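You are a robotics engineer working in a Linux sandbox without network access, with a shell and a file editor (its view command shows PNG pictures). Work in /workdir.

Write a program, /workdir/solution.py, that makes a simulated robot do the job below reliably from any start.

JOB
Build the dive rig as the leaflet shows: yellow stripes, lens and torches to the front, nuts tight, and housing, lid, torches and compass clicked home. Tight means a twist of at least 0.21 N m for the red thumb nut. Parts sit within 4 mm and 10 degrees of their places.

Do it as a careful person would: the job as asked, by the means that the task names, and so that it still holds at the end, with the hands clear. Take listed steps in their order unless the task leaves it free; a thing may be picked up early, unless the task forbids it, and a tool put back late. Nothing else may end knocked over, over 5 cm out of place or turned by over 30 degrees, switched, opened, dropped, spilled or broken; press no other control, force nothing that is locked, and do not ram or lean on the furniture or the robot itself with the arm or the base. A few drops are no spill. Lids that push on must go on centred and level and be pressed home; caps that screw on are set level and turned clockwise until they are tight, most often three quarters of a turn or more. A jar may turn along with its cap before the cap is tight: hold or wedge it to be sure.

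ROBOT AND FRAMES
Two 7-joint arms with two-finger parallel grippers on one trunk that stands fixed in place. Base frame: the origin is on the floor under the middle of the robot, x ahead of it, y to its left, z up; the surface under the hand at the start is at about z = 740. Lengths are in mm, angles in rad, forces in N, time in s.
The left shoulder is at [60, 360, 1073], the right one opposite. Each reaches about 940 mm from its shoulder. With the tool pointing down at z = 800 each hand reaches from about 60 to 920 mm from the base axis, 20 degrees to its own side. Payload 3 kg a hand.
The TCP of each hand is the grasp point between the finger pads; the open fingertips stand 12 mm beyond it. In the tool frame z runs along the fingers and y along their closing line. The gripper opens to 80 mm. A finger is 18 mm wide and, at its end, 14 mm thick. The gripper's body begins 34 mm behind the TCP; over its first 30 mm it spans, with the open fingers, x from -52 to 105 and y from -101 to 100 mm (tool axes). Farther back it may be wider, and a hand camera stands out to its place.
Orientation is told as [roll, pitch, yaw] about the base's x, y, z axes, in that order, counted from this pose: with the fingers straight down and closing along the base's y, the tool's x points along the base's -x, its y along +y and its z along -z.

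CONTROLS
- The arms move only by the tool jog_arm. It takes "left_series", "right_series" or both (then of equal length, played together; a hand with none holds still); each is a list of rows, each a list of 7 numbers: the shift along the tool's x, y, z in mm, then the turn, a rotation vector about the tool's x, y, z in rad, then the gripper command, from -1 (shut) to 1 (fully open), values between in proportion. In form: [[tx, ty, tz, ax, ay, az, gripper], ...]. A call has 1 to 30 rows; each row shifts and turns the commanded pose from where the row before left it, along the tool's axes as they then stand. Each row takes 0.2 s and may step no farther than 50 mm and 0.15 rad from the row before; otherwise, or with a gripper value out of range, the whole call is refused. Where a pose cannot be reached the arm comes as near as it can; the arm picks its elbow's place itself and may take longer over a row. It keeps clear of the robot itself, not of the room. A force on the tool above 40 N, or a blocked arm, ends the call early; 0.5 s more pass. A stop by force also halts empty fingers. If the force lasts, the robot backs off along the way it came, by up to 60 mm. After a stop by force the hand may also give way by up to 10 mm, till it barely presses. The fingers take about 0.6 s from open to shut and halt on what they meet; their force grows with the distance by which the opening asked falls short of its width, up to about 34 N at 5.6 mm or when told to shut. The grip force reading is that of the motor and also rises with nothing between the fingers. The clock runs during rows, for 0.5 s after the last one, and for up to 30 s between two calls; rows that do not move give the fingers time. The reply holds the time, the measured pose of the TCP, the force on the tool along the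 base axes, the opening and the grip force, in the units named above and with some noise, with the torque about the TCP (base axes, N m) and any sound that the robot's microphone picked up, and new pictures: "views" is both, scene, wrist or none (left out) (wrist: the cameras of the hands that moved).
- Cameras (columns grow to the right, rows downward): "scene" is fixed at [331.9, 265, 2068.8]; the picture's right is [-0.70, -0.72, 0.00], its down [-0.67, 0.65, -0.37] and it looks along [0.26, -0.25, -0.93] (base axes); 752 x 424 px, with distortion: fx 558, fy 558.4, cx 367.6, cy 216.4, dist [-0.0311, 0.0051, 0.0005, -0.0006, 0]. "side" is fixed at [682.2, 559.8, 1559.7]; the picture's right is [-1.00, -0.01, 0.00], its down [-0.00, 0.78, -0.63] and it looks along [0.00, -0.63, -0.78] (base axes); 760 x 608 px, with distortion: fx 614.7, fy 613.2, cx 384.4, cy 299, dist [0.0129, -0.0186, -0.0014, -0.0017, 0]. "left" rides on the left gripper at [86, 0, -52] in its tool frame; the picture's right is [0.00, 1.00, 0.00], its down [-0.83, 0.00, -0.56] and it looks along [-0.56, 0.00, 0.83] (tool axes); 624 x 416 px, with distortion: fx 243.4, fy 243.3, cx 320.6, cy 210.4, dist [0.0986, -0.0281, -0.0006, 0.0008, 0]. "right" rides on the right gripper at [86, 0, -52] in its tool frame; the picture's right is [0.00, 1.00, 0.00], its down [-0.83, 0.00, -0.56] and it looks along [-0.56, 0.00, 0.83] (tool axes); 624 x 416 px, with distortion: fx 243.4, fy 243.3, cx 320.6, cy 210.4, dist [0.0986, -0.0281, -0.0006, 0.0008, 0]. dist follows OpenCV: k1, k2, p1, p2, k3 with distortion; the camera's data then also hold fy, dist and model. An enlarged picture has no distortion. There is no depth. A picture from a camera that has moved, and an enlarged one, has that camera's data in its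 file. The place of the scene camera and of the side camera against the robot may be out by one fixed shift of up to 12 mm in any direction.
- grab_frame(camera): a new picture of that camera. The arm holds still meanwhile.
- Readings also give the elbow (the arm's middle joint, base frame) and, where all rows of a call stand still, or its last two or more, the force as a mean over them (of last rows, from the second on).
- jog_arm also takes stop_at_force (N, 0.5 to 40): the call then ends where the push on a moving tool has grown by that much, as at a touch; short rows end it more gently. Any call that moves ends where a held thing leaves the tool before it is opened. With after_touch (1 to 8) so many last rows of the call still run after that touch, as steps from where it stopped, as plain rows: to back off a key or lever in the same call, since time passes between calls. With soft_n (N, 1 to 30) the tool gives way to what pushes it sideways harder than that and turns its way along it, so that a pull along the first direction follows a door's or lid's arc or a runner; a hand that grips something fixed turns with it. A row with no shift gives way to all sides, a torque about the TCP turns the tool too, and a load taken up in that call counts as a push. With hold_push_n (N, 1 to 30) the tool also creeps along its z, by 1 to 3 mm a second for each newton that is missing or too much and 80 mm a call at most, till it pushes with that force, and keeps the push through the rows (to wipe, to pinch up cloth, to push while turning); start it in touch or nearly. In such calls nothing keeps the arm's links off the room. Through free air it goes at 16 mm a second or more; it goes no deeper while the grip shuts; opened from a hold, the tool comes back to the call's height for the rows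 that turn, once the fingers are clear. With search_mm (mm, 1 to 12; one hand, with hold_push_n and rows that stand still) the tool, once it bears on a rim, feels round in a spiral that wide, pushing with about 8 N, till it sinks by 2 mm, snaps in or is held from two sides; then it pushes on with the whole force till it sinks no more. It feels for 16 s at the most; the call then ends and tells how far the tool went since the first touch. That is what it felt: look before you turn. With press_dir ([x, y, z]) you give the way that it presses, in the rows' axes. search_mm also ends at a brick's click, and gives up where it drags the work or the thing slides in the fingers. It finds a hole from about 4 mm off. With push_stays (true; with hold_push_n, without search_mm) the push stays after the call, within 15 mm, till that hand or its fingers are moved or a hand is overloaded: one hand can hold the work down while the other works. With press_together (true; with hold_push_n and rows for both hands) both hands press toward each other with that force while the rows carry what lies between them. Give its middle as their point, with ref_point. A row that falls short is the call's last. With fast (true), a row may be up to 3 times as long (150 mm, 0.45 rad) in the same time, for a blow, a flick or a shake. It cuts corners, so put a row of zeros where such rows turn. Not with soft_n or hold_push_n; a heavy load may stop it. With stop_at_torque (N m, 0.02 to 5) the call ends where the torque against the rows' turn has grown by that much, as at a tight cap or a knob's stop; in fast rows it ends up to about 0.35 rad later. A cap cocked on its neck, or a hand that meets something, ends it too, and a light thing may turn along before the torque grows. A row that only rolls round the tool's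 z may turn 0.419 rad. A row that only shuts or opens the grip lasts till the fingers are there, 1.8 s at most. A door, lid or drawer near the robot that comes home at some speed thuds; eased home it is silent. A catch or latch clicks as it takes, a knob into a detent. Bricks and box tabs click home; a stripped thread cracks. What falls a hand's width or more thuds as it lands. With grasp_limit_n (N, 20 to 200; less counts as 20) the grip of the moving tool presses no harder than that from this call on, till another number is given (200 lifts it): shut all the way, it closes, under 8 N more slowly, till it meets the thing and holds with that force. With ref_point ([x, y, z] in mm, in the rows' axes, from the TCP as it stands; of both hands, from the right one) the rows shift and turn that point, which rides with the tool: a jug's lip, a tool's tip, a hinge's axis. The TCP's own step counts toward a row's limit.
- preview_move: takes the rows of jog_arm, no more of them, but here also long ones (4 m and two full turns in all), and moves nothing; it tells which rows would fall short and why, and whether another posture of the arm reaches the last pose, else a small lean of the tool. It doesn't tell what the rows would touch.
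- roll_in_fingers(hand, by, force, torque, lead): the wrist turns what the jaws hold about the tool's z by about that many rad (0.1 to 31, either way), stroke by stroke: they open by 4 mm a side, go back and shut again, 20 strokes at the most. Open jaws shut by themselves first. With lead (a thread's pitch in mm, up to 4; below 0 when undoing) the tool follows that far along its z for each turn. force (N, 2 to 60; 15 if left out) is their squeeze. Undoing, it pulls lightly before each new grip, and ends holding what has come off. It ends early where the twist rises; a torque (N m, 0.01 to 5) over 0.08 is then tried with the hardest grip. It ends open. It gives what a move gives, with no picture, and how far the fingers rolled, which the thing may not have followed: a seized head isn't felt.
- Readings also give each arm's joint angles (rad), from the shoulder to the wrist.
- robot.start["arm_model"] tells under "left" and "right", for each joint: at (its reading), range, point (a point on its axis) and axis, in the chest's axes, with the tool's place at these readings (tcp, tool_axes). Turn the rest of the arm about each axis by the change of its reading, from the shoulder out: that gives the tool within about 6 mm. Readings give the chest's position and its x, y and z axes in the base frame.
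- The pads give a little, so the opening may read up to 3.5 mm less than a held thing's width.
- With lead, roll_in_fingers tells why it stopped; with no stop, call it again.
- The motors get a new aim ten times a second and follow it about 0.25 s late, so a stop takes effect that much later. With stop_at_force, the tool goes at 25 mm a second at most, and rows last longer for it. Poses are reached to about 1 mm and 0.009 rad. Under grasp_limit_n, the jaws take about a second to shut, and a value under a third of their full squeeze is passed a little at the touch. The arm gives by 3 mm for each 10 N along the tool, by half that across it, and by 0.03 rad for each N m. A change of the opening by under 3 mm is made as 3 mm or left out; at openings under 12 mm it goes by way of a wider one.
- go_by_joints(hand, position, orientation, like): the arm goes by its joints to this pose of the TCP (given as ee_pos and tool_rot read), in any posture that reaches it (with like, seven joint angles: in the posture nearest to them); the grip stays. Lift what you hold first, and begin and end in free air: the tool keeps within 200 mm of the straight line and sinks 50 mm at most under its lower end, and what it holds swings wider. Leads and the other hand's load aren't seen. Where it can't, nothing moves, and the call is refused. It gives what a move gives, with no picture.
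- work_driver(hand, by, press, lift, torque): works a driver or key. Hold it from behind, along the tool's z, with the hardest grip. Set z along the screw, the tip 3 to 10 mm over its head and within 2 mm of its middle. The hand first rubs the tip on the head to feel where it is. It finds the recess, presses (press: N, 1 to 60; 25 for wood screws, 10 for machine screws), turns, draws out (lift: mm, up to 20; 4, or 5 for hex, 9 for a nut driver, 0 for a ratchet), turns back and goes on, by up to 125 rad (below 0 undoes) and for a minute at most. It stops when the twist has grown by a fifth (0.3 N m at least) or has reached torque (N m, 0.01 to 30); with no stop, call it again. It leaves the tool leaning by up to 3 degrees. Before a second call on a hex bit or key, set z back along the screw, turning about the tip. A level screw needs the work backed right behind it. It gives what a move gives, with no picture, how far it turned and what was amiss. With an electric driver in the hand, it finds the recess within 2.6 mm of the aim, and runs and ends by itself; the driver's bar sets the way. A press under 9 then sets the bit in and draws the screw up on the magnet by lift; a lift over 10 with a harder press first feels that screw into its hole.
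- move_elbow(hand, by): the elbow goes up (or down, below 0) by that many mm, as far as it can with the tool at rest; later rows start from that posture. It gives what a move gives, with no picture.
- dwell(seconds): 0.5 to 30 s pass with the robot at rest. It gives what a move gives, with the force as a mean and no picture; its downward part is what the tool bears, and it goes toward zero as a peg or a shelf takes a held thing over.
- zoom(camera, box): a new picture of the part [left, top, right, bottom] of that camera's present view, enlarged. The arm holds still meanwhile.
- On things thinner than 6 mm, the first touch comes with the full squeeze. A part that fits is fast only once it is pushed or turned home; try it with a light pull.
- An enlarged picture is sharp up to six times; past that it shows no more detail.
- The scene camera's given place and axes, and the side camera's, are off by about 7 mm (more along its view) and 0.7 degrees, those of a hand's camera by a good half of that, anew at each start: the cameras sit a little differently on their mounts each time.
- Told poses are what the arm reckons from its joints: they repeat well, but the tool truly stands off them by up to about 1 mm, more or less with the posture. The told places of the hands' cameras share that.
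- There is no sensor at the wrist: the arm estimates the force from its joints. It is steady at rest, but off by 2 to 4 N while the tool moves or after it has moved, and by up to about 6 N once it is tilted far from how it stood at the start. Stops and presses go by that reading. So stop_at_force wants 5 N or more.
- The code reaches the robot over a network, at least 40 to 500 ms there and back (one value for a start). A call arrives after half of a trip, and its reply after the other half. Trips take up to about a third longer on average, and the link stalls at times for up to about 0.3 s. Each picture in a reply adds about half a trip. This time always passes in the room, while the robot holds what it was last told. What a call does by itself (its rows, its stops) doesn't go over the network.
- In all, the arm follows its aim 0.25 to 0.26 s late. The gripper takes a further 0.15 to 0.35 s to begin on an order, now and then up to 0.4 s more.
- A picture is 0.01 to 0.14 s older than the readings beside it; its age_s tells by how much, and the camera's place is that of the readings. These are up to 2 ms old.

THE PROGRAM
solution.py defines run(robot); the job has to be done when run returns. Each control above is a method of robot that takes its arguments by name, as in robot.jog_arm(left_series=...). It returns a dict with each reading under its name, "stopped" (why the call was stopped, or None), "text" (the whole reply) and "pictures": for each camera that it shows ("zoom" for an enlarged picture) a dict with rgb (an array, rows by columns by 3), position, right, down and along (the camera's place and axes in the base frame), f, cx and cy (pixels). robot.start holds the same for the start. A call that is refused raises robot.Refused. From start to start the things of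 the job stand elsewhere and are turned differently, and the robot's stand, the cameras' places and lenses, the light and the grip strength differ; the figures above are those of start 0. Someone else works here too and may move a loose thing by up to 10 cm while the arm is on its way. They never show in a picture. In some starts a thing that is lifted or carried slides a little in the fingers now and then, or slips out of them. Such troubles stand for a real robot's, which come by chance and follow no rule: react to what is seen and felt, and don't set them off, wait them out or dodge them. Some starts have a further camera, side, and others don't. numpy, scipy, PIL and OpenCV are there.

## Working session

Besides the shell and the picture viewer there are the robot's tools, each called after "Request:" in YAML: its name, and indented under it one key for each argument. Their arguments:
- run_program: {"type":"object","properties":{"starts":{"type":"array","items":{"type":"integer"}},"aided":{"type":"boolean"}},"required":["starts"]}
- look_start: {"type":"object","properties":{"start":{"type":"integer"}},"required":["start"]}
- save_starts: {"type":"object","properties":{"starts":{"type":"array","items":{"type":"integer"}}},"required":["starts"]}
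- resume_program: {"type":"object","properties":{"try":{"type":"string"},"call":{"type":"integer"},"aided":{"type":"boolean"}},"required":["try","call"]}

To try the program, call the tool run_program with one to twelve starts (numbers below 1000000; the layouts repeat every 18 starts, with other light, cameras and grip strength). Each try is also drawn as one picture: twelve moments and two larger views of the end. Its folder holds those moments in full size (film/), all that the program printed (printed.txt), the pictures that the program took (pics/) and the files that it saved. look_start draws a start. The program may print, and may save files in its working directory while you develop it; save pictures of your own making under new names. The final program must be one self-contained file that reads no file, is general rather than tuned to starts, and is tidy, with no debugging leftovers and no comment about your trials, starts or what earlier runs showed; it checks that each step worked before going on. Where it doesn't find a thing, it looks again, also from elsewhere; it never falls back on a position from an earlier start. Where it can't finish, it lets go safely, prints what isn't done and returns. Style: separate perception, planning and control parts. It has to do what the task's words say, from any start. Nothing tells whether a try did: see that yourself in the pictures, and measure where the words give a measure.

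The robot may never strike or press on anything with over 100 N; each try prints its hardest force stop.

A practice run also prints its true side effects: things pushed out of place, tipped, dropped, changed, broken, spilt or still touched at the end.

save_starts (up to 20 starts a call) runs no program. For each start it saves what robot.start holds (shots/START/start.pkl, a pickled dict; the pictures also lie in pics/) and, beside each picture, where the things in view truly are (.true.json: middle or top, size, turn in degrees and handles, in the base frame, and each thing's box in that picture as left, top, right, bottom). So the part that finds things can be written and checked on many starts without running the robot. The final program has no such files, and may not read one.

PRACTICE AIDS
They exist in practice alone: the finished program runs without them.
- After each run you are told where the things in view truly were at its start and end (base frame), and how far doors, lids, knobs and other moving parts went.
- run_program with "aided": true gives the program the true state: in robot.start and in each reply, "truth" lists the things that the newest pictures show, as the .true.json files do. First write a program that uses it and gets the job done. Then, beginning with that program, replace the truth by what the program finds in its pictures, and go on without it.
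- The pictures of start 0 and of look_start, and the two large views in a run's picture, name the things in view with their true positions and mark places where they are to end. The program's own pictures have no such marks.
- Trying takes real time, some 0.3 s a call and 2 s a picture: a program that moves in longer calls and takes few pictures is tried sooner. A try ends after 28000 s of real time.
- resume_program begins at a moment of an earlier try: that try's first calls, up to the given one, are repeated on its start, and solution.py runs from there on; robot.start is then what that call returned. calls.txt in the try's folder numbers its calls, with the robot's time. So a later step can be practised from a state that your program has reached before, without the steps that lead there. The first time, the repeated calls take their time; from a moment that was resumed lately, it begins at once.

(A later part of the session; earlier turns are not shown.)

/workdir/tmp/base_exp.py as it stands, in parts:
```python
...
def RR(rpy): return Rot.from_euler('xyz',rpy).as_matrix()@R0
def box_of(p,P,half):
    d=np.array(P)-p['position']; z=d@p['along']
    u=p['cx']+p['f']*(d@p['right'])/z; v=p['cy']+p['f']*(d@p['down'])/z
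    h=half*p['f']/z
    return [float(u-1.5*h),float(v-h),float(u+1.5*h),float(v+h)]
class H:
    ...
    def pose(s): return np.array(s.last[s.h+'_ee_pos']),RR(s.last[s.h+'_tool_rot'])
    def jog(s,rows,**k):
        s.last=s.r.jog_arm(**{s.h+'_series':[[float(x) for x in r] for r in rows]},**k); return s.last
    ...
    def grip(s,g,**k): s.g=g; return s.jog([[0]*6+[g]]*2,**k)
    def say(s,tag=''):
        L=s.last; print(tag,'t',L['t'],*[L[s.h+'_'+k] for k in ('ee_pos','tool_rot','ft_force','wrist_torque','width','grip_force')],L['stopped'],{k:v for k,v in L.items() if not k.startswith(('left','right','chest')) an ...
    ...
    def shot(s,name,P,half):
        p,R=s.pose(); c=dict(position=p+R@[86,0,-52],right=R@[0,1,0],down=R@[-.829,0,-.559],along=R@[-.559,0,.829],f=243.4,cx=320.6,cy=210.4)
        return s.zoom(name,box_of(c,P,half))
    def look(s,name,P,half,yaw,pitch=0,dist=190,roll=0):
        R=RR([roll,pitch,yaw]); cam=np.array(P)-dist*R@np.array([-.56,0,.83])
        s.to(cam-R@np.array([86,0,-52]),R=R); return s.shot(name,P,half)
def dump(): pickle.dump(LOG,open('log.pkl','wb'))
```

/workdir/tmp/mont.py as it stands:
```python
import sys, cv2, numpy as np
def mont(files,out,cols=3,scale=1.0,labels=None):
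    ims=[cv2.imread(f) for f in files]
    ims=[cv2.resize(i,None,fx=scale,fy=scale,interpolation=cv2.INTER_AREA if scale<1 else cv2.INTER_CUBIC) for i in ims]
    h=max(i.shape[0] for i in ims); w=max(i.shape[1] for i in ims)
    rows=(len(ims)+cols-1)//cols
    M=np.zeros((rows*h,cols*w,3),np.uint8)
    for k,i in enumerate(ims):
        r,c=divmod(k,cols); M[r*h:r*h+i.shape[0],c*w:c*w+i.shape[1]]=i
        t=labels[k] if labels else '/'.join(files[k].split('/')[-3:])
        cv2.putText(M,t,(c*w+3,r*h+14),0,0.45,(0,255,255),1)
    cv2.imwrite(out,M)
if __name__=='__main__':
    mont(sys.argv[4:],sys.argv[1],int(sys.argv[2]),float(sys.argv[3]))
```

```bash
cd /workdir/runs/005_start0; head -9 printed.txt | cut -c1-600
```

```text
L t 2.1 [499.8, 350.3, 1050.4] [-0.003, -0.004, -0.002] [1.2, -1.0, 2.6] [-0.07, 0.1, 0.04] 80.0 0.1 None {}
dict_keys(['stopped', 'text', 't', 'left_ee_pos', 'left_tool_rot', 'left_ft_force', 'left_wrist_torque', 'left_width', 'left_grip_force', 'left_joint angles', 'left_elbow', 'right_ee_pos', 'right_tool_rot', 'right_ft_force', 'right_wrist_torque', 'right_width', 'right_grip_force', 'right_joint angles', 'right_elbow', "left joints allow a turn about the tool's z of", 'chest position', 'chest axes', 'pictures'])
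zero t 2.9 [500.0, 349.8, 1050.5] [0.0, -0.004, 0.0] [1.4, -0.5, 2.4] [-0.08, 0.14, 0.05] 80.0 0.1 None {}
zero t 3.8 [500.0, 349.8, 1050.4] [0.0, -0.004, 0.0] [1.4, -0.5, 2.5] [-0.08, 0.13, 0.05] 80.0 0.0 None {}
again t 4.6 [500.1, 349.8, 1049.5] [0.0, -0.004, 0.0] [1.7, 0.0, 2.6] [-0.13, 0.16, 0.06] 80.0 0.0 None {}
again t 5.5 [500.2, 349.8, 1051.0] [0.0, 0.009, 0.0] [2.3, 0.1, 1.7] [-0.11, 0.24, 0.02] 80.0 0.0 None {}
tiny t 6.4 [500.1, 349.8, 1050.9] [0.0, 0.009, 0.0] [2.2, 0.0, 1.7] [-0.11, 0.24, 0.01] 80.0 0.0 None {}
tiny t 7.2 [499.1, 350.5, 1050.8] [0.0, 0.009, 0.0] [2.6, 0.1, 1.8] [-0.1, 0.26, 0.0] 80.0 0.0 None {}
tiny t 8.1 [499.0, 350.4, 1050.8] [0.0, 0.009, -0.009] [2.4, 0.2, 1.9] [-0.1, 0.26, 0.02] 80.0 0.1 None {}
```

View /workdir/tmp/m1.png

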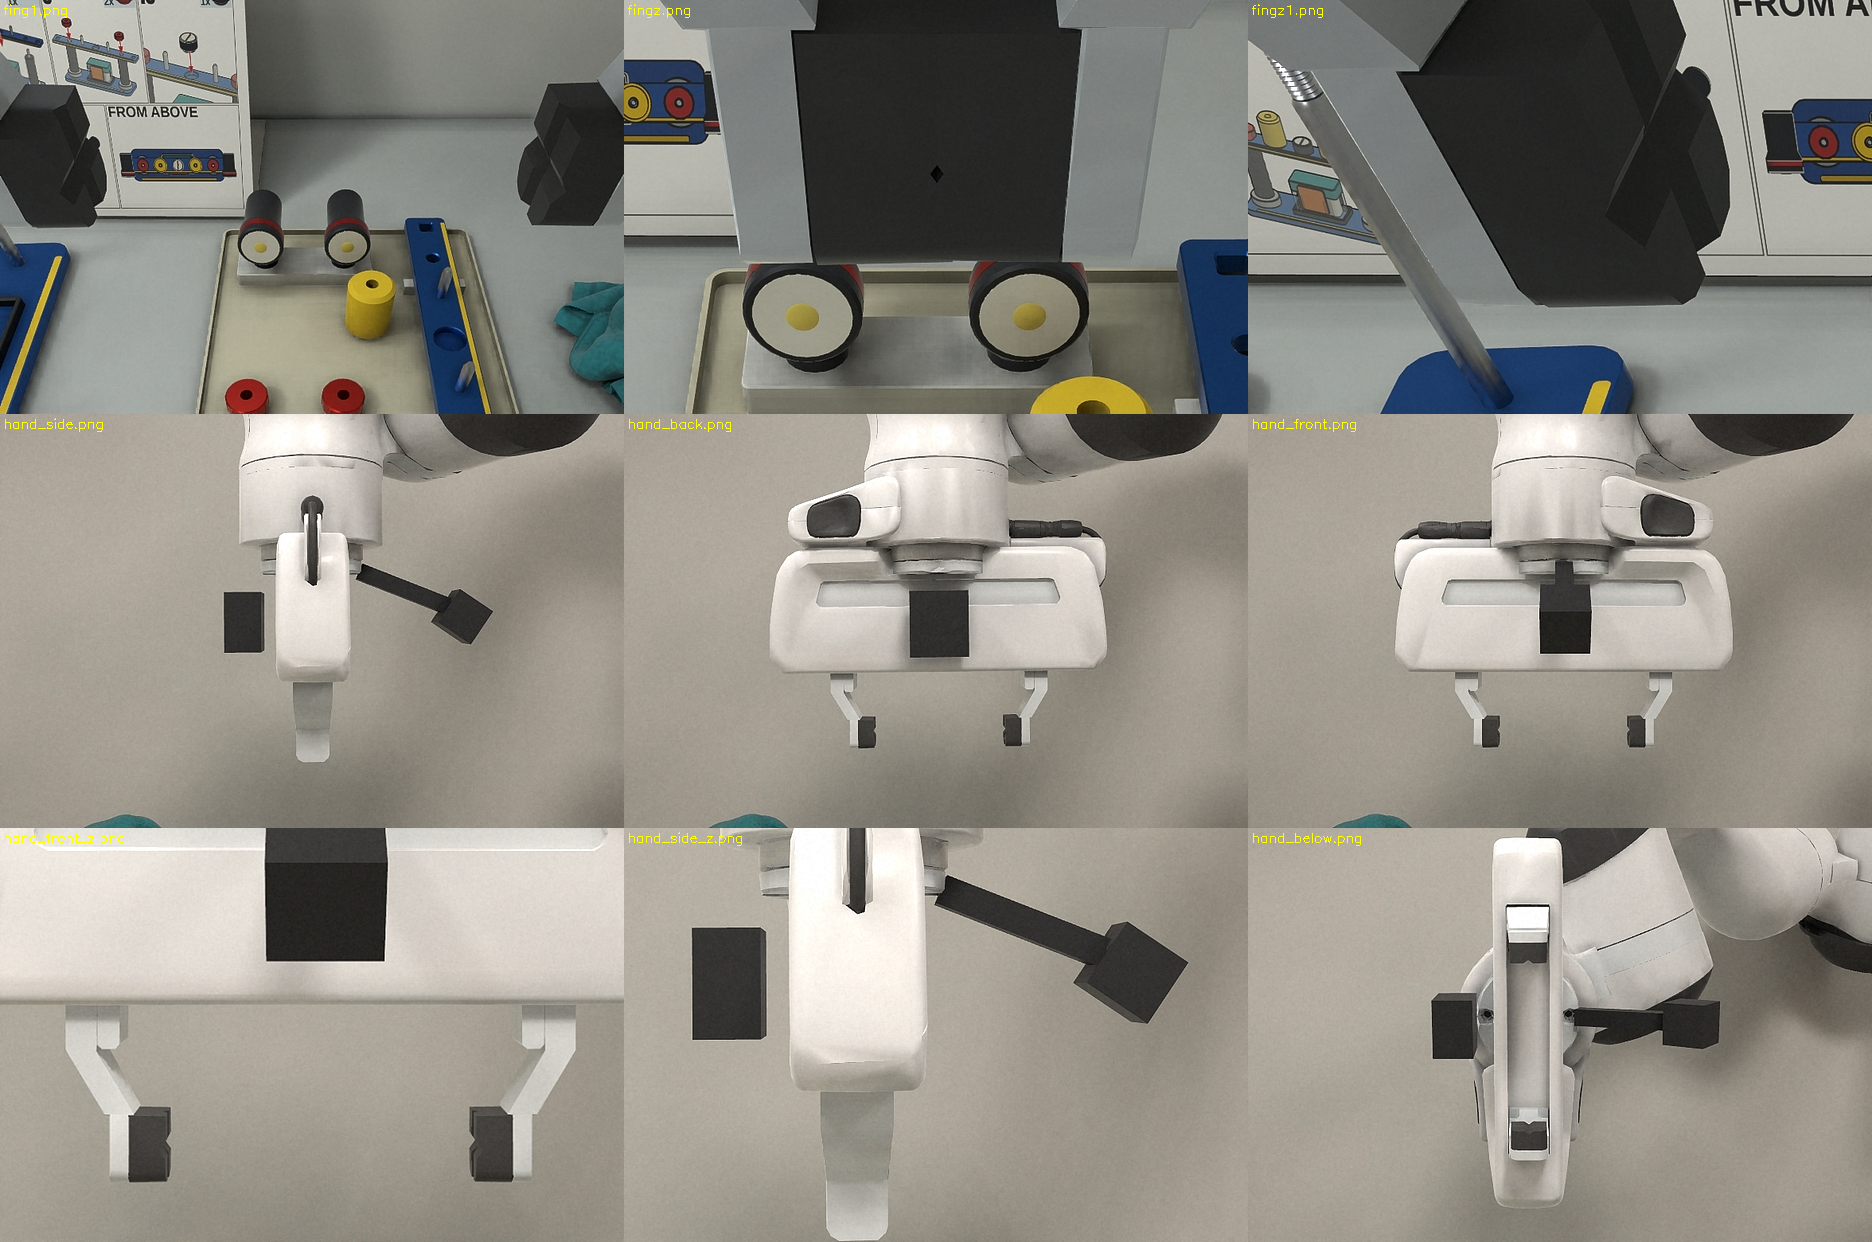

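```bash
cd /workdir; cat tmp/base_exp.py - > solution.py <<'E'
def run(robot):
    h=H(robot,'right'); rng=np.random.default_rng(0)
    st={'p':h.pose()[0],'R':h.pose()[1]}
    def to(P,rpy,step=40,z=0,**k):
        p,Rc=st['p'],st['R']; R=RR(rpy)
        rv=Rot.from_matrix(Rc.T@R).as_rotvec(); n=int(max(1,np.ceil(np.linalg.norm(np.array(P)-p)/step),np.ceil(np.linalg.norm(rv)/.14)))
        rows=[[*((Rc@Rot.from_rotvec(rv*i/n).as_matrix()).T@(np.array(P)-p)/n),*(rv/n),1] for i in range(n)]+[[0]*6+[1]]*z
        h.jog(rows,**k); st['p']=np.array(P,float); st['R']=R
    def err():
        p,R=h.pose(); return '%5.1f %5.1f %5.1f |'%tuple(p-st['p'])+'%3.0f %3.0f %3.0f  '%tuple(1000*Rot.from_matrix(R@st['R'].T).as_rotvec())
    for i in range(8):
        P=np.array([520,-100,930])+rng.uniform(-1,1,3)*[50,100,30]; rpy=[0,rng.uniform(-.3,.3),rng.uniform(-1,1)]
        to(P,rpy); s=err()
        for k in range(2): h.jog([[0]*6+[1]]); s+=' >> '+err()
        to(P-[0,0,20],rpy,step=4); s+=' DOWN '+err()
        h.jog([[0]*6+[1]]); s+=' >> '+err()
        print(s, h.last['right_ft_force'])
    P=st['p'].copy()
    for ax in range(3):
      for k in range(6):
        P[ax]+=.3; to(P,rpy,z=2); print(ax,err(),h.last['right_joint angles'],h.last['right_ft_force'])
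    for k in range(6):
        P[2]-=3; to(P,rpy,step=1,stop_at_force=8); print('sf',err(),h.last['t'],h.last['right_ft_force'])
E
```

```text
(no output)
```

Request:
run_program:
  starts: [0]

```text
start 0: the program ran to its end; ended at 76 s after 64 calls; force stops 0; side effects: none; picture: runs/006_start0/film.png
truly, at the start (base frame, mm): blue rig base middle [729.0, -49.0, 805.0], turned 3.0 degrees; steel trim weight middle [824.0, 75.0, 746.0], turned 3.0 degrees; black hand grip middle [826.0, 260.0, 786.0], turned -134.0 degrees; steel trim weight middle [737.0, 151.0, 750.0], turned -2.0 degrees; black hand grip middle [811.0, 202.0, 786.0], turned -42.0 degrees; white rig camera middle [685.0, 285.0, 766.0], turned -90.0 degrees; orange slide filter middle [635.0, 173.0, 766.0], turned -90.0 degrees; blue top bar middle [723.0, -407.0, 771.0], turned 0.0 degrees; yellow float middle [603.0, -195.0, 762.0], turned 79.0 degrees; yellow float middle [754.0, -348.0, 766.0], turned -121.0 degrees; open-top rig housing middle [748.0, 285.0, 763.0], turned -90.0 degrees; teal housing lid middle [634.0, 274.0, 752.0], turned 89.0 degrees; red thumb nut middle [673.0, -257.0, 752.0], turned -90.0 degrees; red thumb nut middle [673.0, -325.0, 752.0], turned -90.0 degrees; black dive torch middle [819.0, -263.0, 779.0], turned -90.0 degrees; black dive torch middle [819.0, -331.0, 779.0], turned -90.0 degrees
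truly, at the end (base frame, mm): blue rig base middle [729.0, -49.0, 805.0], turned 3.0 degrees; steel trim weight middle [824.0, 75.0, 746.0], turned 3.0 degrees; black hand grip middle [826.0, 260.0, 786.0], turned -134.0 degrees; steel trim weight middle [737.0, 151.0, 750.0], turned -2.0 degrees; black hand grip middle [811.0, 202.0, 786.0], turned -42.0 degrees; white rig camera middle [685.0, 285.0, 766.0], turned -90.0 degrees; orange slide filter middle [635.0, 173.0, 766.0], turned -90.0 degrees; blue top bar middle [723.0, -407.0, 771.0], turned 0.0 degrees; yellow float middle [603.0, -195.0, 762.0], turned 79.0 degrees; yellow float middle [754.0, -348.0, 766.0], turned -121.0 degrees; open-top rig housing middle [748.0, 285.0, 763.0], turned -90.0 degrees; teal housing lid middle [634.0, 274.0, 752.0], turned 89.0 degrees; red thumb nut middle [673.0, -257.0, 752.0], turned -90.0 degrees; red thumb nut middle [673.0, -325.0, 752.0], turned -90.0 degrees; black dive torch middle [819.0, -263.0, 779.0], turned -90.0 degrees; black dive torch middle [819.0, -331.0, 779.0], turned -90.0 degrees
2 |  2  -9 -16   >>  -9.8 -41.3  -9.2 |  2  -9 -16   DOWN  -9.8 -41.3  -9.7 |  2  -7 -16   >>  -9.7 -41.3  -9.7 |  2  -9 -16   [2.1, 0.1, 1.0]
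 -9.6 -40.8  -8.7 |  0  -6 -15   >>  -9.6 -40.7  -9.8 |  1  -4 -13   >>  -9.6 -40.7  -9.8 |  1  -4 -13   DOWN  -8.9 -40.3  -9.7 | -1  -2 -13   >>  -8.9 -40.4  -9.4 |  1  -4 -12   [1.5, 0.4, -0.1]
0  -9.2 -40.4  -9.4 |  1  -4 -12   [0.293, 0.126, 0.124, 2.295, 0.192, 0.927, 0.583] [1.6, 0.2, -0.1]
0  -9.5 -40.4  -9.4 |  1  -4 -12   [0.293, 0.126, 0.124, 2.295, 0.192, 0.927, 0.583] [1.4, 0.3, -0.2]
0  -9.8 -40.4  -9.4 |  1  -4 -12   [0.293, 0.126, 0.124, 2.295, 0.192, 0.927, 0.583] [1.5, 0.2, 0.1]
0 -10.1 -40.4  -9.4 |  1  -4 -12   [0.293, 0.126, 0.124, 2.295, 0.192, 0.927, 0.583] [1.3, 0.4, -0.1]
0  -9.3 -40.7  -9.3 |  1  -4 -12   [0.291, 0.129, 0.124, 2.29, 0.19, 0.929, 0.583] [1.6, 0.8, 1.0]
0  -9.6 -40.6  -9.2 |  1  -4 -12   [0.291, 0.129, 0.124, 2.29, 0.19, 0.929, 0.583] [1.5, 0.7, 0.9]
1  -9.5 -40.9  -9.2 |  1  -4 -12   [0.291, 0.129, 0.124, 2.29, 0.19, 0.929, 0.583] [1.6, 0.8, 1.0]
1  -9.5 -41.2  -9.2 |  1  -4 -12   [0.291, 0.129, 0.124, 2.29, 0.19, 0.929, 0.583] [1.6, 0.5, 0.8]
1  -9.6 -40.2  -9.4 |  1  -4 -12   [0.293, 0.129, 0.124, 2.288, 0.19, 0.929, 0.585] [1.1, -0.3, 0.8]
1  -9.6 -40.5  -9.3 |  1  -4 -12   [0.293, 0.129, 0.124, 2.288, 0.19, 0.929, 0.585] [0.8, -0.2, 0.9]
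1  -9.6 -40.8  -9.4 |  1  -4 -12   [0.293, 0.129, 0.124, 2.288, 0.19, 0.929, 0.585] [0.6, -0.5, 0.9]
1  -9.6 -41.1  -9.4 |  1  -4 -12   [0.293, 0.129, 0.124, 2.288, 0.19, 0.929, 0.585] [0.7, -0.3, 0.9]
2  -9.6 -41.1  -9.6 |  1  -4 -12   [0.293, 0.129, 0.124, 2.288, 0.19, 0.929, 0.585] [0.8, -0.5, 1.0]
2  -9.6 -41.1 -10.0 |  1  -4 -12   [0.293, 0.129, 0.124, 2.288, 0.19, 0.929, 0.585] [0.7, -0.4, 0.6]
2  -9.2 -41.0  -9.4 |  1  -4 -12   [0.293, 0.127, 0.124, 2.288, 0.19, 0.93, 0.585] [1.0, -0.2, -1.1]
2  -9.2 -41.0  -9.7 |  1  -4 -12   [0.293, 0.127, 0.124, 2.288, 0.19, 0.93, 0.585] [1.0, -0.1, -1.3]
2  -9.2 -41.0 -10.0 |  1  -4 -12   [0.293, 0.127, 0.124, 2.288, 0.19, 0.93, 0.585] [1.0, -0.1, -1.3]
2  -9.5 -41.0  -9.2 |  1  -4 -12   [0.293, 0.126, 0.124, 2.288, 0.19, 0.934, 0.586] [0.1, 0.4, -0.5]
sf  -9.6 -40.7 -10.0 |  1  -3 -13   69.8 [0.9, -0.9, 0.0]
sf  -9.3 -40.8  -9.3 |  1  -4 -13   71.0 [0.2, -0.9, -0.3]
sf  -9.4 -41.0  -9.1 |  1  -4 -13   72.3 [-0.9, 1.4, 0.7]
sf  -9.2 -40.9 -10.0 |  1  -4 -13   73.6 [0.8, -0.7, -0.3]
sf  -9.1 -40.8  -9.7 |  1  -4 -13   74.9 [0.6, 0.5, 2.1]
sf  -9.1 -40.8  -9.7 |  1  -4 -13   76.1 [1.4, 1.0, 1.9]
```

```bash
cd /workdir/runs/006_start0; head -16 printed.txt
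```

```text
  0.2  -0.3   0.0 | -2  -1   2   >>   0.2  -0.3   0.1 | -1   1  -1   >>   0.2  -0.3   0.1 | -1   1  -1   DOWN   0.0  -0.3   0.3 | -1   1  -1   >>   0.1  -0.4   0.5 | -1   1  -1   [2.3, 0.3, -0.6]
  0.3  -0.7   1.1 | -0   3  -1   >>   0.1  -0.7   0.7 |  1   1  -3   >>   0.1  -0.7   0.7 |  1   1  -3   DOWN   0.3  -0.4   0.3 |  1   1  -3   >>   0.3  -0.4   0.6 |  1   1  -3   [-0.2, 0.2, 0.7]
 -0.3  -0.6   1.0 | -0  -4  -4   >>  -0.1  -0.3   0.9 | -5  -1  -2   >>  -0.1  -0.3   0.9 | -5  -1  -2   DOWN   0.5  -0.0   0.9 | -5  -1  -2   >>   0.5  -0.1   1.0 | -5  -1  -2   [0.9, -0.3, 0.9]
  0.6  -0.1  -0.1 | -2  -1  -5   >>   0.4   0.3   0.4 |  2  -2   1   >>   0.4   0.2   0.4 |  2  -2   1   DOWN   0.3  -0.2  -0.1 |  0   0   1   >>   0.4  -0.1   0.2 |  2  -2   1   [0.7, 0.2, 0.9]
  0.5  -0.1   0.4 |  5  -2   1   >>   0.7   0.0   0.1 |  0  -1  -2   >>   0.8   0.0   0.1 |  0  -1  -2   DOWN   1.0   0.1   0.5 |  0  -1  -2   >>   0.9   0.2  -0.3 |  0  -1  -2   [0.5, -0.7, 1.5]
 -7.6 -40.2  -9.2 | -1  -9 -15   >>  -7.5 -40.8  -9.0 |  1 -10 -18   >>  -7.6 -40.8  -9.0 |  1 -10 -18   DOWN  -7.6 -40.8  -9.2 |  1 -10 -18   >>  -7.5 -40.7  -8.9 |  1 -10 -18   [1.5, 1.0, 0.0]
 -9.8 -41.5  -9.4 |  3  -7 -18   >>  -9.8 -41.3  -9.2 |  2  -9 -16   >>  -9.8 -41.3  -9.2 |  2  -9 -16   DOWN  -9.8 -41.3  -9.7 |  2  -7 -16   >>  -9.7 -41.3  -9.7 |  2  -9 -16   [2.1, 0.1, 1.0]
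 -9.6 -40.8  -8.7 |  0  -6 -15   >>  -9.6 -40.7  -9.8 |  1  -4 -13   >>  -9.6 -40.7  -9.8 |  1  -4 -13   DOWN  -8.9 -40.3  -9.7 | -1  -2 -13   >>  -8.9 -40.4  -9.4 |  1  -4 -12   [1.5, 0.4, -0.1]
0  -9.2 -40.4  -9.4 |  1  -4 -12   [0.293, 0.126, 0.124, 2.295, 0.192, 0.927, 0.583] [1.6, 0.2, -0.1]
0  -9.5 -40.4  -9.4 |  1  -4 -12   [0.293, 0.126, 0.124, 2.295, 0.192, 0.927, 0.583] [1.4, 0.3, -0.2]
0  -9.8 -40.4  -9.4 |  1  -4 -12   [0.293, 0.126, 0.124, 2.295, 0.192, 0.927, 0.583] [1.5, 0.2, 0.1]
0 -10.1 -40.4  -9.4 |  1  -4 -12   [0.293, 0.126, 0.124, 2.295, 0.192, 0.927, 0.583] [1.3, 0.4, -0.1]
0  -9.3 -40.7  -9.3 |  1  -4 -12   [0.291, 0.129, 0.124, 2.29, 0.19, 0.929, 0.583] [1.6, 0.8, 1.0]
0  -9.6 -40.6  -9.2 |  1  -4 -12   [0.291, 0.129, 0.124, 2.29, 0.19, 0.929, 0.583] [1.5, 0.7, 0.9]
1  -9.5 -40.9  -9.2 |  1  -4 -12   [0.291, 0.129, 0.124, 2.29, 0.19, 0.929, 0.583] [1.6, 0.8, 1.0]
1  -9.5 -41.2  -9.2 |  1  -4 -12   [0.291, 0.129, 0.124, 2.29, 0.19, 0.929, 0.583] [1.6, 0.5, 0.8]
```

```bash
cd /workdir; cat tmp/base_exp.py - > solution.py <<'E'
def run(robot):
    L,h=H(robot,'left'),H(robot,'right')
    L.to([500,350,1050],[0,0,0])
    y=np.radians(3)
    h.to([739,-46,960],[0,0.2,y]); h.say()
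    h.to([739,-46,767],[0,0.2,y],g=0.75,step=5,stop_at_force=8); h.say('down')
    h.shot('pre',[739,-46,750],50)
    h.grip(-1); h.say('grip')
    h.to([739,-46,860],[0,0.2,y],step=10); h.say('up')
    h.jog([[0]*6+[-1]]*3); h.say('weigh')
    h.shot('held',[739,-46,850],50)
    h.to([490,-10,860],[0,0.2,-np.pi/2],step=10); h.say('over')
    h.to([490,-10,762],[0,0.2,-np.pi/2],step=5,stop_at_force=8); h.say('set')
    h.grip(0.75); h.to([490,-10,960],[0,0.2,-np.pi/2],step=20); h.say()
    h.grip(1)
    for n,a in (('R',h),('L',L)):
        for i,(yaw,pitch) in enumerate(((-1.2,0),(-.6,0.2),(0,0),(0,-.3),(.6,0.2),(1.2,0),(2.2,0),(3.0,0)) if n=='R' else ((-1.5,0),(-.8,0.2),(0,0),(0,-.3),(.6,0.2),(1.2,0),(2.2,0),(2.8,0))):
            a.look('base%s%d'%(n,i),[490,0,785],105,yaw,pitch,270)
        a.to([500,0,1000],[0,0,1.5]); a.to([500,350*(1 if n=='L' else -1),1050],[0,0,0])
    dump()
E
```

```text
(no output)
```

Request:
run_program:
  starts: [0]

```text
start 0: the program crashed; ended at 20 s after 9 calls; force stops 0; side effects: lr base is still touched; picture: runs/007_start0/film.png
truly, at the start (base frame, mm): blue rig base middle [729.0, -49.0, 805.0], turned 3.0 degrees; steel trim weight middle [824.0, 75.0, 746.0], turned 3.0 degrees; black hand grip middle [826.0, 260.0, 786.0], turned -134.0 degrees; steel trim weight middle [737.0, 151.0, 750.0], turned -2.0 degrees; black hand grip middle [811.0, 202.0, 786.0], turned -42.0 degrees; white rig camera middle [685.0, 285.0, 766.0], turned -90.0 degrees; orange slide filter middle [635.0, 173.0, 766.0], turned -90.0 degrees; blue top bar middle [723.0, -407.0, 771.0], turned 0.0 degrees; yellow float middle [603.0, -195.0, 762.0], turned 79.0 degrees; yellow float middle [754.0, -348.0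, 766.0], turned -121.0 degrees; open-top rig housing middle [748.0, 285.0, 763.0], turned -90.0 degrees; teal housing lid middle [634.0, 274.0, 752.0], turned 89.0 degrees; red thumb nut middle [673.0, -257.0, 752.0], turned -90.0 degrees; red thumb nut middle [673.0, -325.0, 752.0], turned -90.0 degrees; black dive torch middle [819.0, -263.0, 779.0], turned -90.0 degrees; black dive torch middle [819.0, -331.0, 779.0], turned -90.0 degrees
truly, at the end (base frame, mm): blue rig base middle [728.0, -51.0, 900.0], turned 3.0 degrees; steel trim weight middle [824.0, 75.0, 746.0], turned 3.0 degrees; black hand grip middle [826.0, 260.0, 786.0], turned -134.0 degrees; steel trim weight middle [737.0, 151.0, 750.0], turned -2.0 degrees; black hand grip middle [811.0, 202.0, 786.0], turned -42.0 degrees; white rig camera middle [685.0, 285.0, 766.0], turned -90.0 degrees; orange slide filter middle [635.0, 173.0, 766.0], turned -90.0 degrees; blue top bar middle [723.0, -407.0, 771.0], turned 0.0 degrees; yellow float middle [603.0, -195.0, 762.0], turned 79.0 degrees; yellow float middle [754.0, -348.0, 766.0], turned -121.0 degrees; open-top rig housing middle [748.0, 285.0, 763.0], turned -90.0 degrees; teal housing lid middle [634.0, 274.0, 752.0], turned 89.0 degrees; red thumb nut middle [673.0, -257.0, 752.0], turned -90.0 degrees; red thumb nut middle [673.0, -325.0, 752.0], turned -90.0 degrees; black dive torch middle [819.0, -263.0, 779.0], turned -90.0 degrees; black dive torch middle [819.0, -331.0, 779.0], turned -90.0 degrees
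 t 4.5 [738.8, -46.3, 960.2] [-0.002, 0.204, 0.049] [2.1, 0.3, 1.6] [0.01, 0.3, 0.02] 80.0 0.2 None {}
down t 13.7 [740.6, -46.2, 765.3] [-0.002, 0.194, 0.049] [2.3, -0.5, -0.2] [0.05, 0.19, 0.19] 70.0 0.1 None {}
grip t 15.9 [740.0, -45.6, 765.2] [0.0, 0.195, 0.051] [-0.7, 0.4, 0.4] [-0.01, 0.24, 0.06] 47.8 33.7 None {}
up t 18.5 [738.9, -46.6, 859.6] [0.002, 0.201, 0.051] [0.8, -0.4, -4.3] [0.15, 0.16, -0.01] 47.8 34.6 None {}
weigh t 19.8 [739.0, -46.5, 859.7] [0.002, 0.201, 0.051] [0.9, -0.3, -4.5] [0.14, 0.17, -0.01] 47.8 34.2 None {}
Traceback (most recent call last):
  File "solution.py", line 49, in run
    h.shot('held',[739,-46,850],50)
    ~~~~~~^^^^^^^^^^^^^^^^^^^^^^^^^
  File "solution.py", line 34, in shot
    return s.zoom(name,box_of(c,P,half))
           ~~~~~~^^^^^^^^^^^^^^^^^^^^^^^
  File "solution.py", line 30, in zoom
    r=s.r.zoom(camera=s.h,box=box); p=r['pictures']['zoom']; LOG.append((name,s.h,p,{k:v for k,v in s.last.items() if k!='pictures'}))
Refused: 425.57704636318 is not a number from 0 to 416
```

```bash
cd /workdir/runs/007_start0; python3 ../../tmp/mont.py ../../tmp/m1.png 3 0.8 pre.png held.png baseR0.png baseR2.png baseR3.png film/11*.png
```

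```text
[ WARN:0@0.015] global loadsave.cpp:275 findDecoder imread_('held.png'): can't open/read file: check file path/integrity
[ WARN:0@0.015] global loadsave.cpp:275 findDecoder imread_('baseR0.png'): can't open/read file: check file path/integrity
[ WARN:0@0.015] global loadsave.cpp:275 findDecoder imread_('baseR2.png'): can't open/read file: check file path/integrity
[ WARN:0@0.015] global loadsave.cpp:275 findDecoder imread_('baseR3.png'): can't open/read file: check file path/integrity
Traceback (most recent call last):
  File "/workdir/runs/007_start0/../../tmp/mont.py", line 14, in <module>
    mont(sys.argv[4:],sys.argv[1],int(sys.argv[2]),float(sys.argv[3]))
    ~~~~^^^^^^^^^^^^^^^^^^^^^^^^^^^^^^^^^^^^^^^^^^^^^^^^^^^^^^^^^^^^^^
  File "/workdir/runs/007_start0/../../tmp/mont.py", line 4, in mont
    ims=[cv2.resize(i,None,fx=scale,fy=scale,interpolation=cv2.INTER_AREA if scale<1 else cv2.INTER_CUBIC) for i in ims]
         ~~~~~~~~~~^^^^^^^^^^^^^^^^^^^^^^^^^^^^^^^^^^^^^^^^^^^^^^^^^^^^^^^^^^^^^^^^^^^^^^^^^^^^^^^^^^^^^^^
cv2.error: OpenCV(4.12.0) /io/opencv/modules/imgproc/src/resize.cpp:4208: error: (-215:Assertion failed) !ssize.empty() in function 'resize'
```

View /workdir/tmp/m1.png

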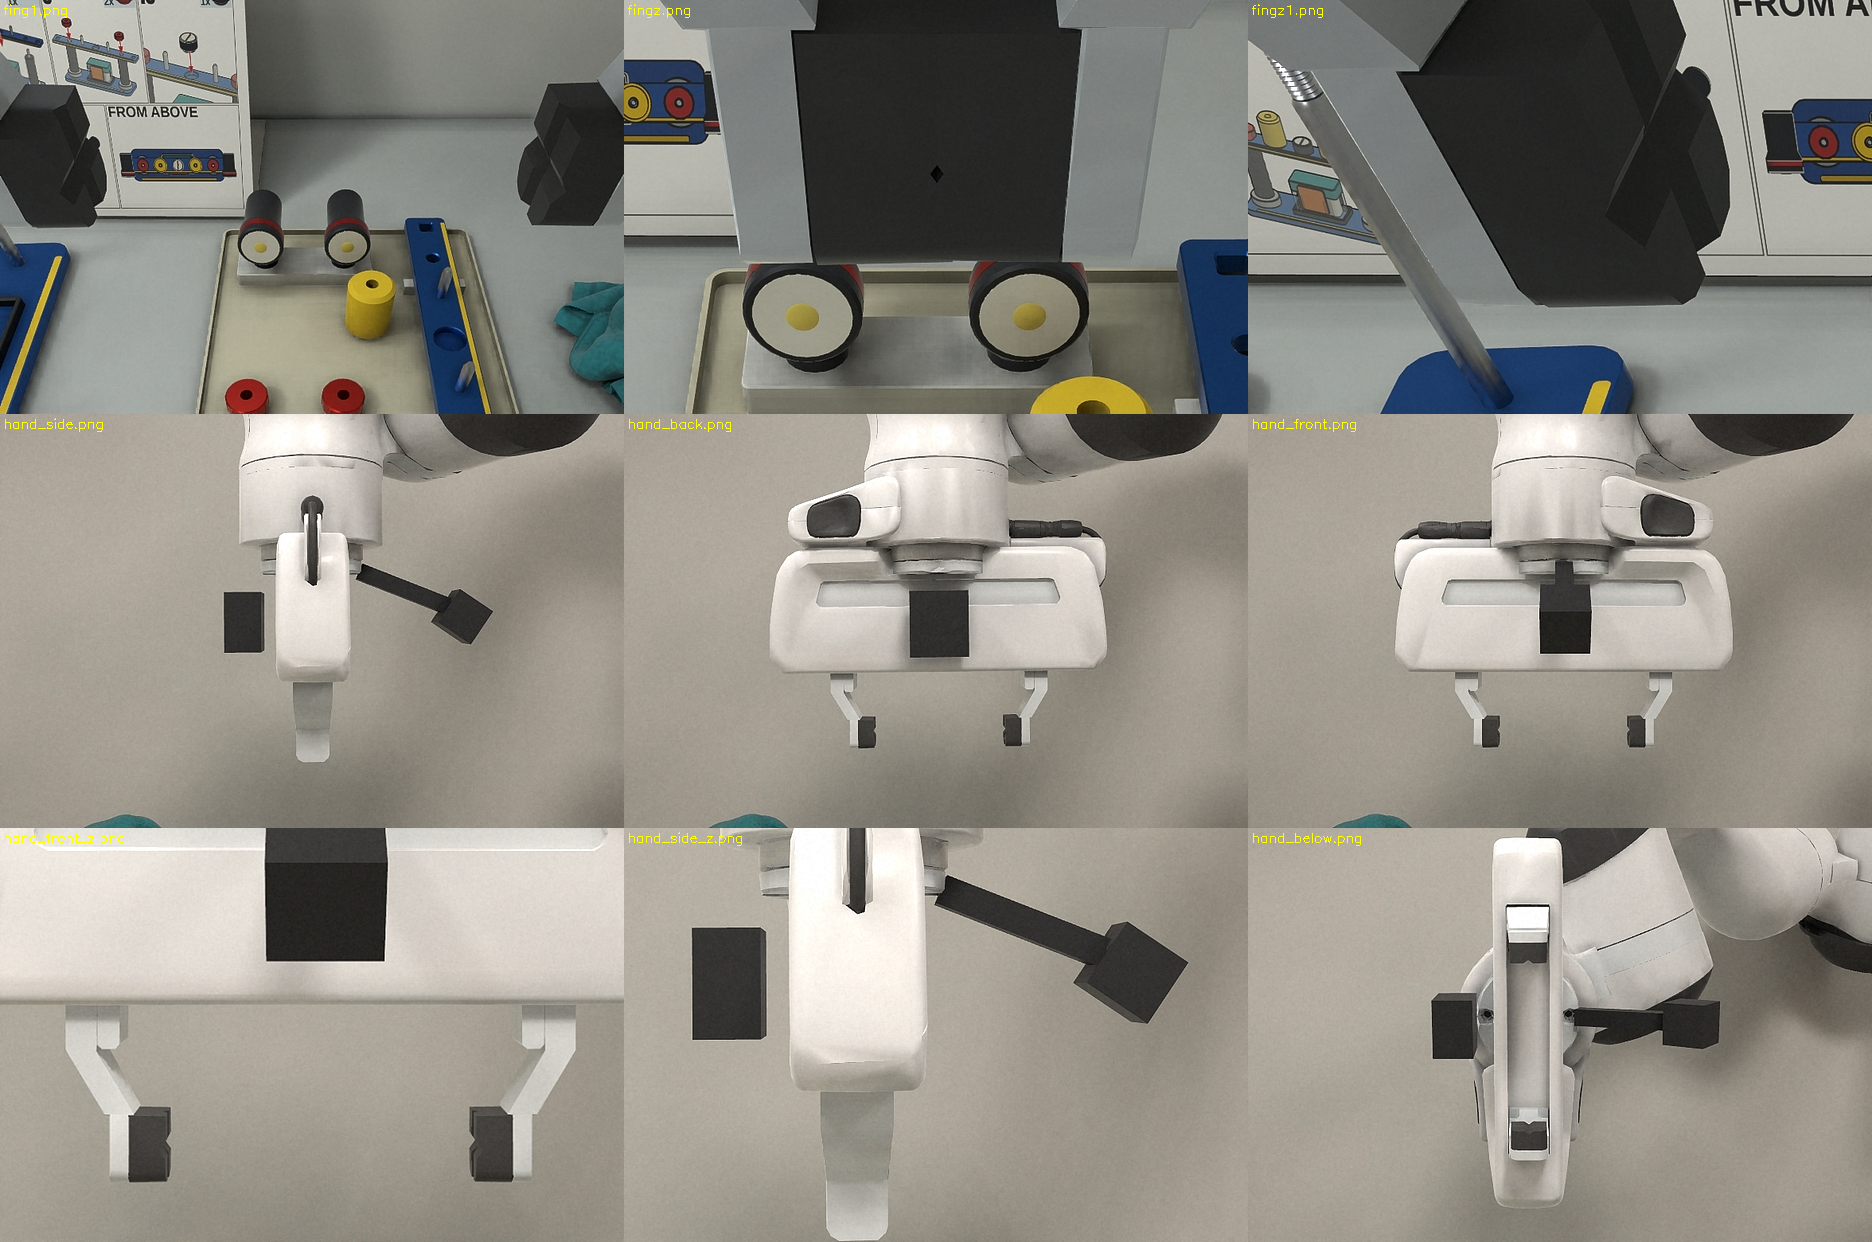

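```bash
cd /workdir; python3 - <<'E'
s=open('tmp/base_exp.py').read()
s=s.replace("    return [float(u-1.5*h),float(v-h),float(u+1.5*h),float(v+h)]","    h=min(h,207); u=np.clip(u,1.5*h,623-1.5*h); v=np.clip(v,h,415-h)\n    return [float(max(0,u-1.5*h)),float(max(0,v-h)),float(u+1.5*h),float(v+h)]")
open('tmp/base_exp.py','w').write(s)
s2=open('solution.py').read(); body=s2[s2.index('def run(robot)'):].replace("    dump()\n","")
body+='''
    h.to([560,-300,1000],[0,0,0])
    for n,P,half,d in (('torch',[819,-263,778],42,220),('nut',[673,-257,752],30,220),('compass',[615,-291,752],30,220),('float',[603,-195,762],34,220),('bar',[723,-407,765],110,260),('barend',[610,-407,765],45,220),('tray2',[720,-320,745],200,380)):
        for i,(yaw,pitch) in enumerate(((-1.3,-.1),(0,-.3),(1.3,0.0),(2.6,0.1))):
            h.look('%s_%d'%(n,i),P,half,yaw,pitch,d)
        h.to(h.pose()[0]+[0,0,30],[0,0,1.2])
    h.to([500,-350,1050],[0,0,0])
    for n,P,half,d in (('housing',[748,285,763],42,230),('camera',[685,285,766],38,230),('lid',[634,274,752],38,230),('filter',[635,173,766],36,220),('weight',[737,151,750],30,240),('grip',[811,202,790],55,260),('tray1',[720,240,745],200,380)):
        for i,(yaw,pitch) in enumerate(((-1.4,0),(0,-.15),(1.3,0.0),(2.6,0.1))):
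            L.look('%s_%d'%(n,i),P,half,yaw,pitch,d)
        L.to(L.pose()[0]+[0,0,30],[0,0,1.2])
    dump()
'''
open('solution.py','w').write(s+body)
E
```

```text
(no output)
```

Request:
run_program:
  starts: [0]

```text
start 0: the program ran to its end; ended at 308 s after 178 calls; force stops 0; side effects: none; picture: runs/008_start0/film.png
truly, at the start (base frame, mm): blue rig base middle [729.0, -49.0, 805.0], turned 3.0 degrees; steel trim weight middle [824.0, 75.0, 746.0], turned 3.0 degrees; black hand grip middle [826.0, 260.0, 786.0], turned -134.0 degrees; steel trim weight middle [737.0, 151.0, 750.0], turned -2.0 degrees; black hand grip middle [811.0, 202.0, 786.0], turned -42.0 degrees; white rig camera middle [685.0, 285.0, 766.0], turned -90.0 degrees; orange slide filter middle [635.0, 173.0, 766.0], turned -90.0 degrees; blue top bar middle [723.0, -407.0, 771.0], turned 0.0 degrees; yellow float middle [603.0, -195.0, 762.0], turned 79.0 degrees; yellow float middle [754.0, -348.0, 766.0], turned -121.0 degrees; open-top rig housing middle [748.0, 285.0, 763.0], turned -90.0 degrees; teal housing lid middle [634.0, 274.0, 752.0], turned 89.0 degrees; red thumb nut middle [673.0, -257.0, 752.0], turned -90.0 degrees; red thumb nut middle [673.0, -325.0, 752.0], turned -90.0 degrees; black dive torch middle [819.0, -263.0, 779.0], turned -90.0 degrees; black dive torch middle [819.0, -331.0, 779.0], turned -90.0 degrees
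truly, at the end (base frame, mm): blue rig base middle [487.0, 4.0, 805.0], turned -90.0 degrees; steel trim weight middle [824.0, 75.0, 746.0], turned 3.0 degrees; black hand grip middle [826.0, 260.0, 786.0], turned -134.0 degrees; steel trim weight middle [737.0, 151.0, 750.0], turned -2.0 degrees; black hand grip middle [811.0, 202.0, 786.0], turned -42.0 degrees; white rig camera middle [685.0, 285.0, 766.0], turned -90.0 degrees; orange slide filter middle [635.0, 173.0, 766.0], turned -90.0 degrees; blue top bar middle [723.0, -407.0, 771.0], turned 0.0 degrees; yellow float middle [603.0, -195.0, 762.0], turned 79.0 degrees; yellow float middle [754.0, -348.0, 766.0], turned -121.0 degrees; open-top rig housing middle [748.0, 285.0, 763.0], turned -90.0 degrees; teal housing lid middle [634.0, 274.0, 752.0], turned 89.0 degrees; red thumb nut middle [673.0, -257.0, 752.0], turned -90.0 degrees; red thumb nut middle [673.0, -325.0, 752.0], turned -90.0 degrees; black dive torch middle [819.0, -263.0, 779.0], turned -90.0 degrees; black dive torch middle [819.0, -331.0, 779.0], turned -90.0 degrees
 t 4.7 [739.2, -45.8, 959.7] [-0.003, 0.197, 0.047] [1.8, 0.3, 1.5] [0.03, 0.26, -0.01] 80.0 0.2 None {}
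down t 13.8 [740.4, -46.3, 768.6] [-0.004, 0.197, 0.056] [2.7, -0.9, 0.0] [0.07, 0.28, 0.21] 70.0 0.2 None {}
grip t 16.0 [740.3, -45.7, 768.8] [0.002, 0.201, 0.056] [0.8, -1.5, 1.6] [0.44, 0.28, 0.04] 47.6 33.9 None {}
up t 18.6 [739.4, -46.1, 859.5] [0.002, 0.197, 0.056] [-0.2, 0.7, -6.2] [0.14, 0.16, 0.04] 47.6 33.9 None {}
weigh t 19.9 [739.3, -46.1, 859.3] [0.002, 0.199, 0.056] [0.0, 0.6, -6.1] [0.14, 0.18, 0.06] 47.6 34.0 None {}
over t 26.0 [489.9, -10.7, 860.0] [0.002, 0.196, -1.569] [0.9, 1.2, -6.9] [-0.09, 0.12, -0.06] 47.6 33.9 None {}
set t 30.8 [490.4, -8.8, 768.9] [0.002, 0.201, -1.573] [1.8, -0.2, -5.5] [0.12, 0.31, -0.03] 47.6 33.8 stopped in row 20 (right hand): the force on the tool changed by as much as was asked; the commanded pose now lies on the row's line, as far along as the tool got {'stopped in row 20 (right hand)': "the force on the tool changed by as much as was asked; the commanded pose now lies on the row's line, as far along as the tool got"}
 t 34.6 [490.2, -10.3, 960.4] [0.002, 0.201, -1.571] [2.7, -0.2, 0.3] [0.08, 0.38, 0.13] 69.6 0.0 None {}
```

```bash
cd /workdir/runs/008_start0; python3 ../../tmp/mont.py ../../tmp/m1.png 3 0.8 held.png baseR0.png baseR3.png  film/11*.png tray1_1.png tray2_1.png
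```

```text
(no output)
```

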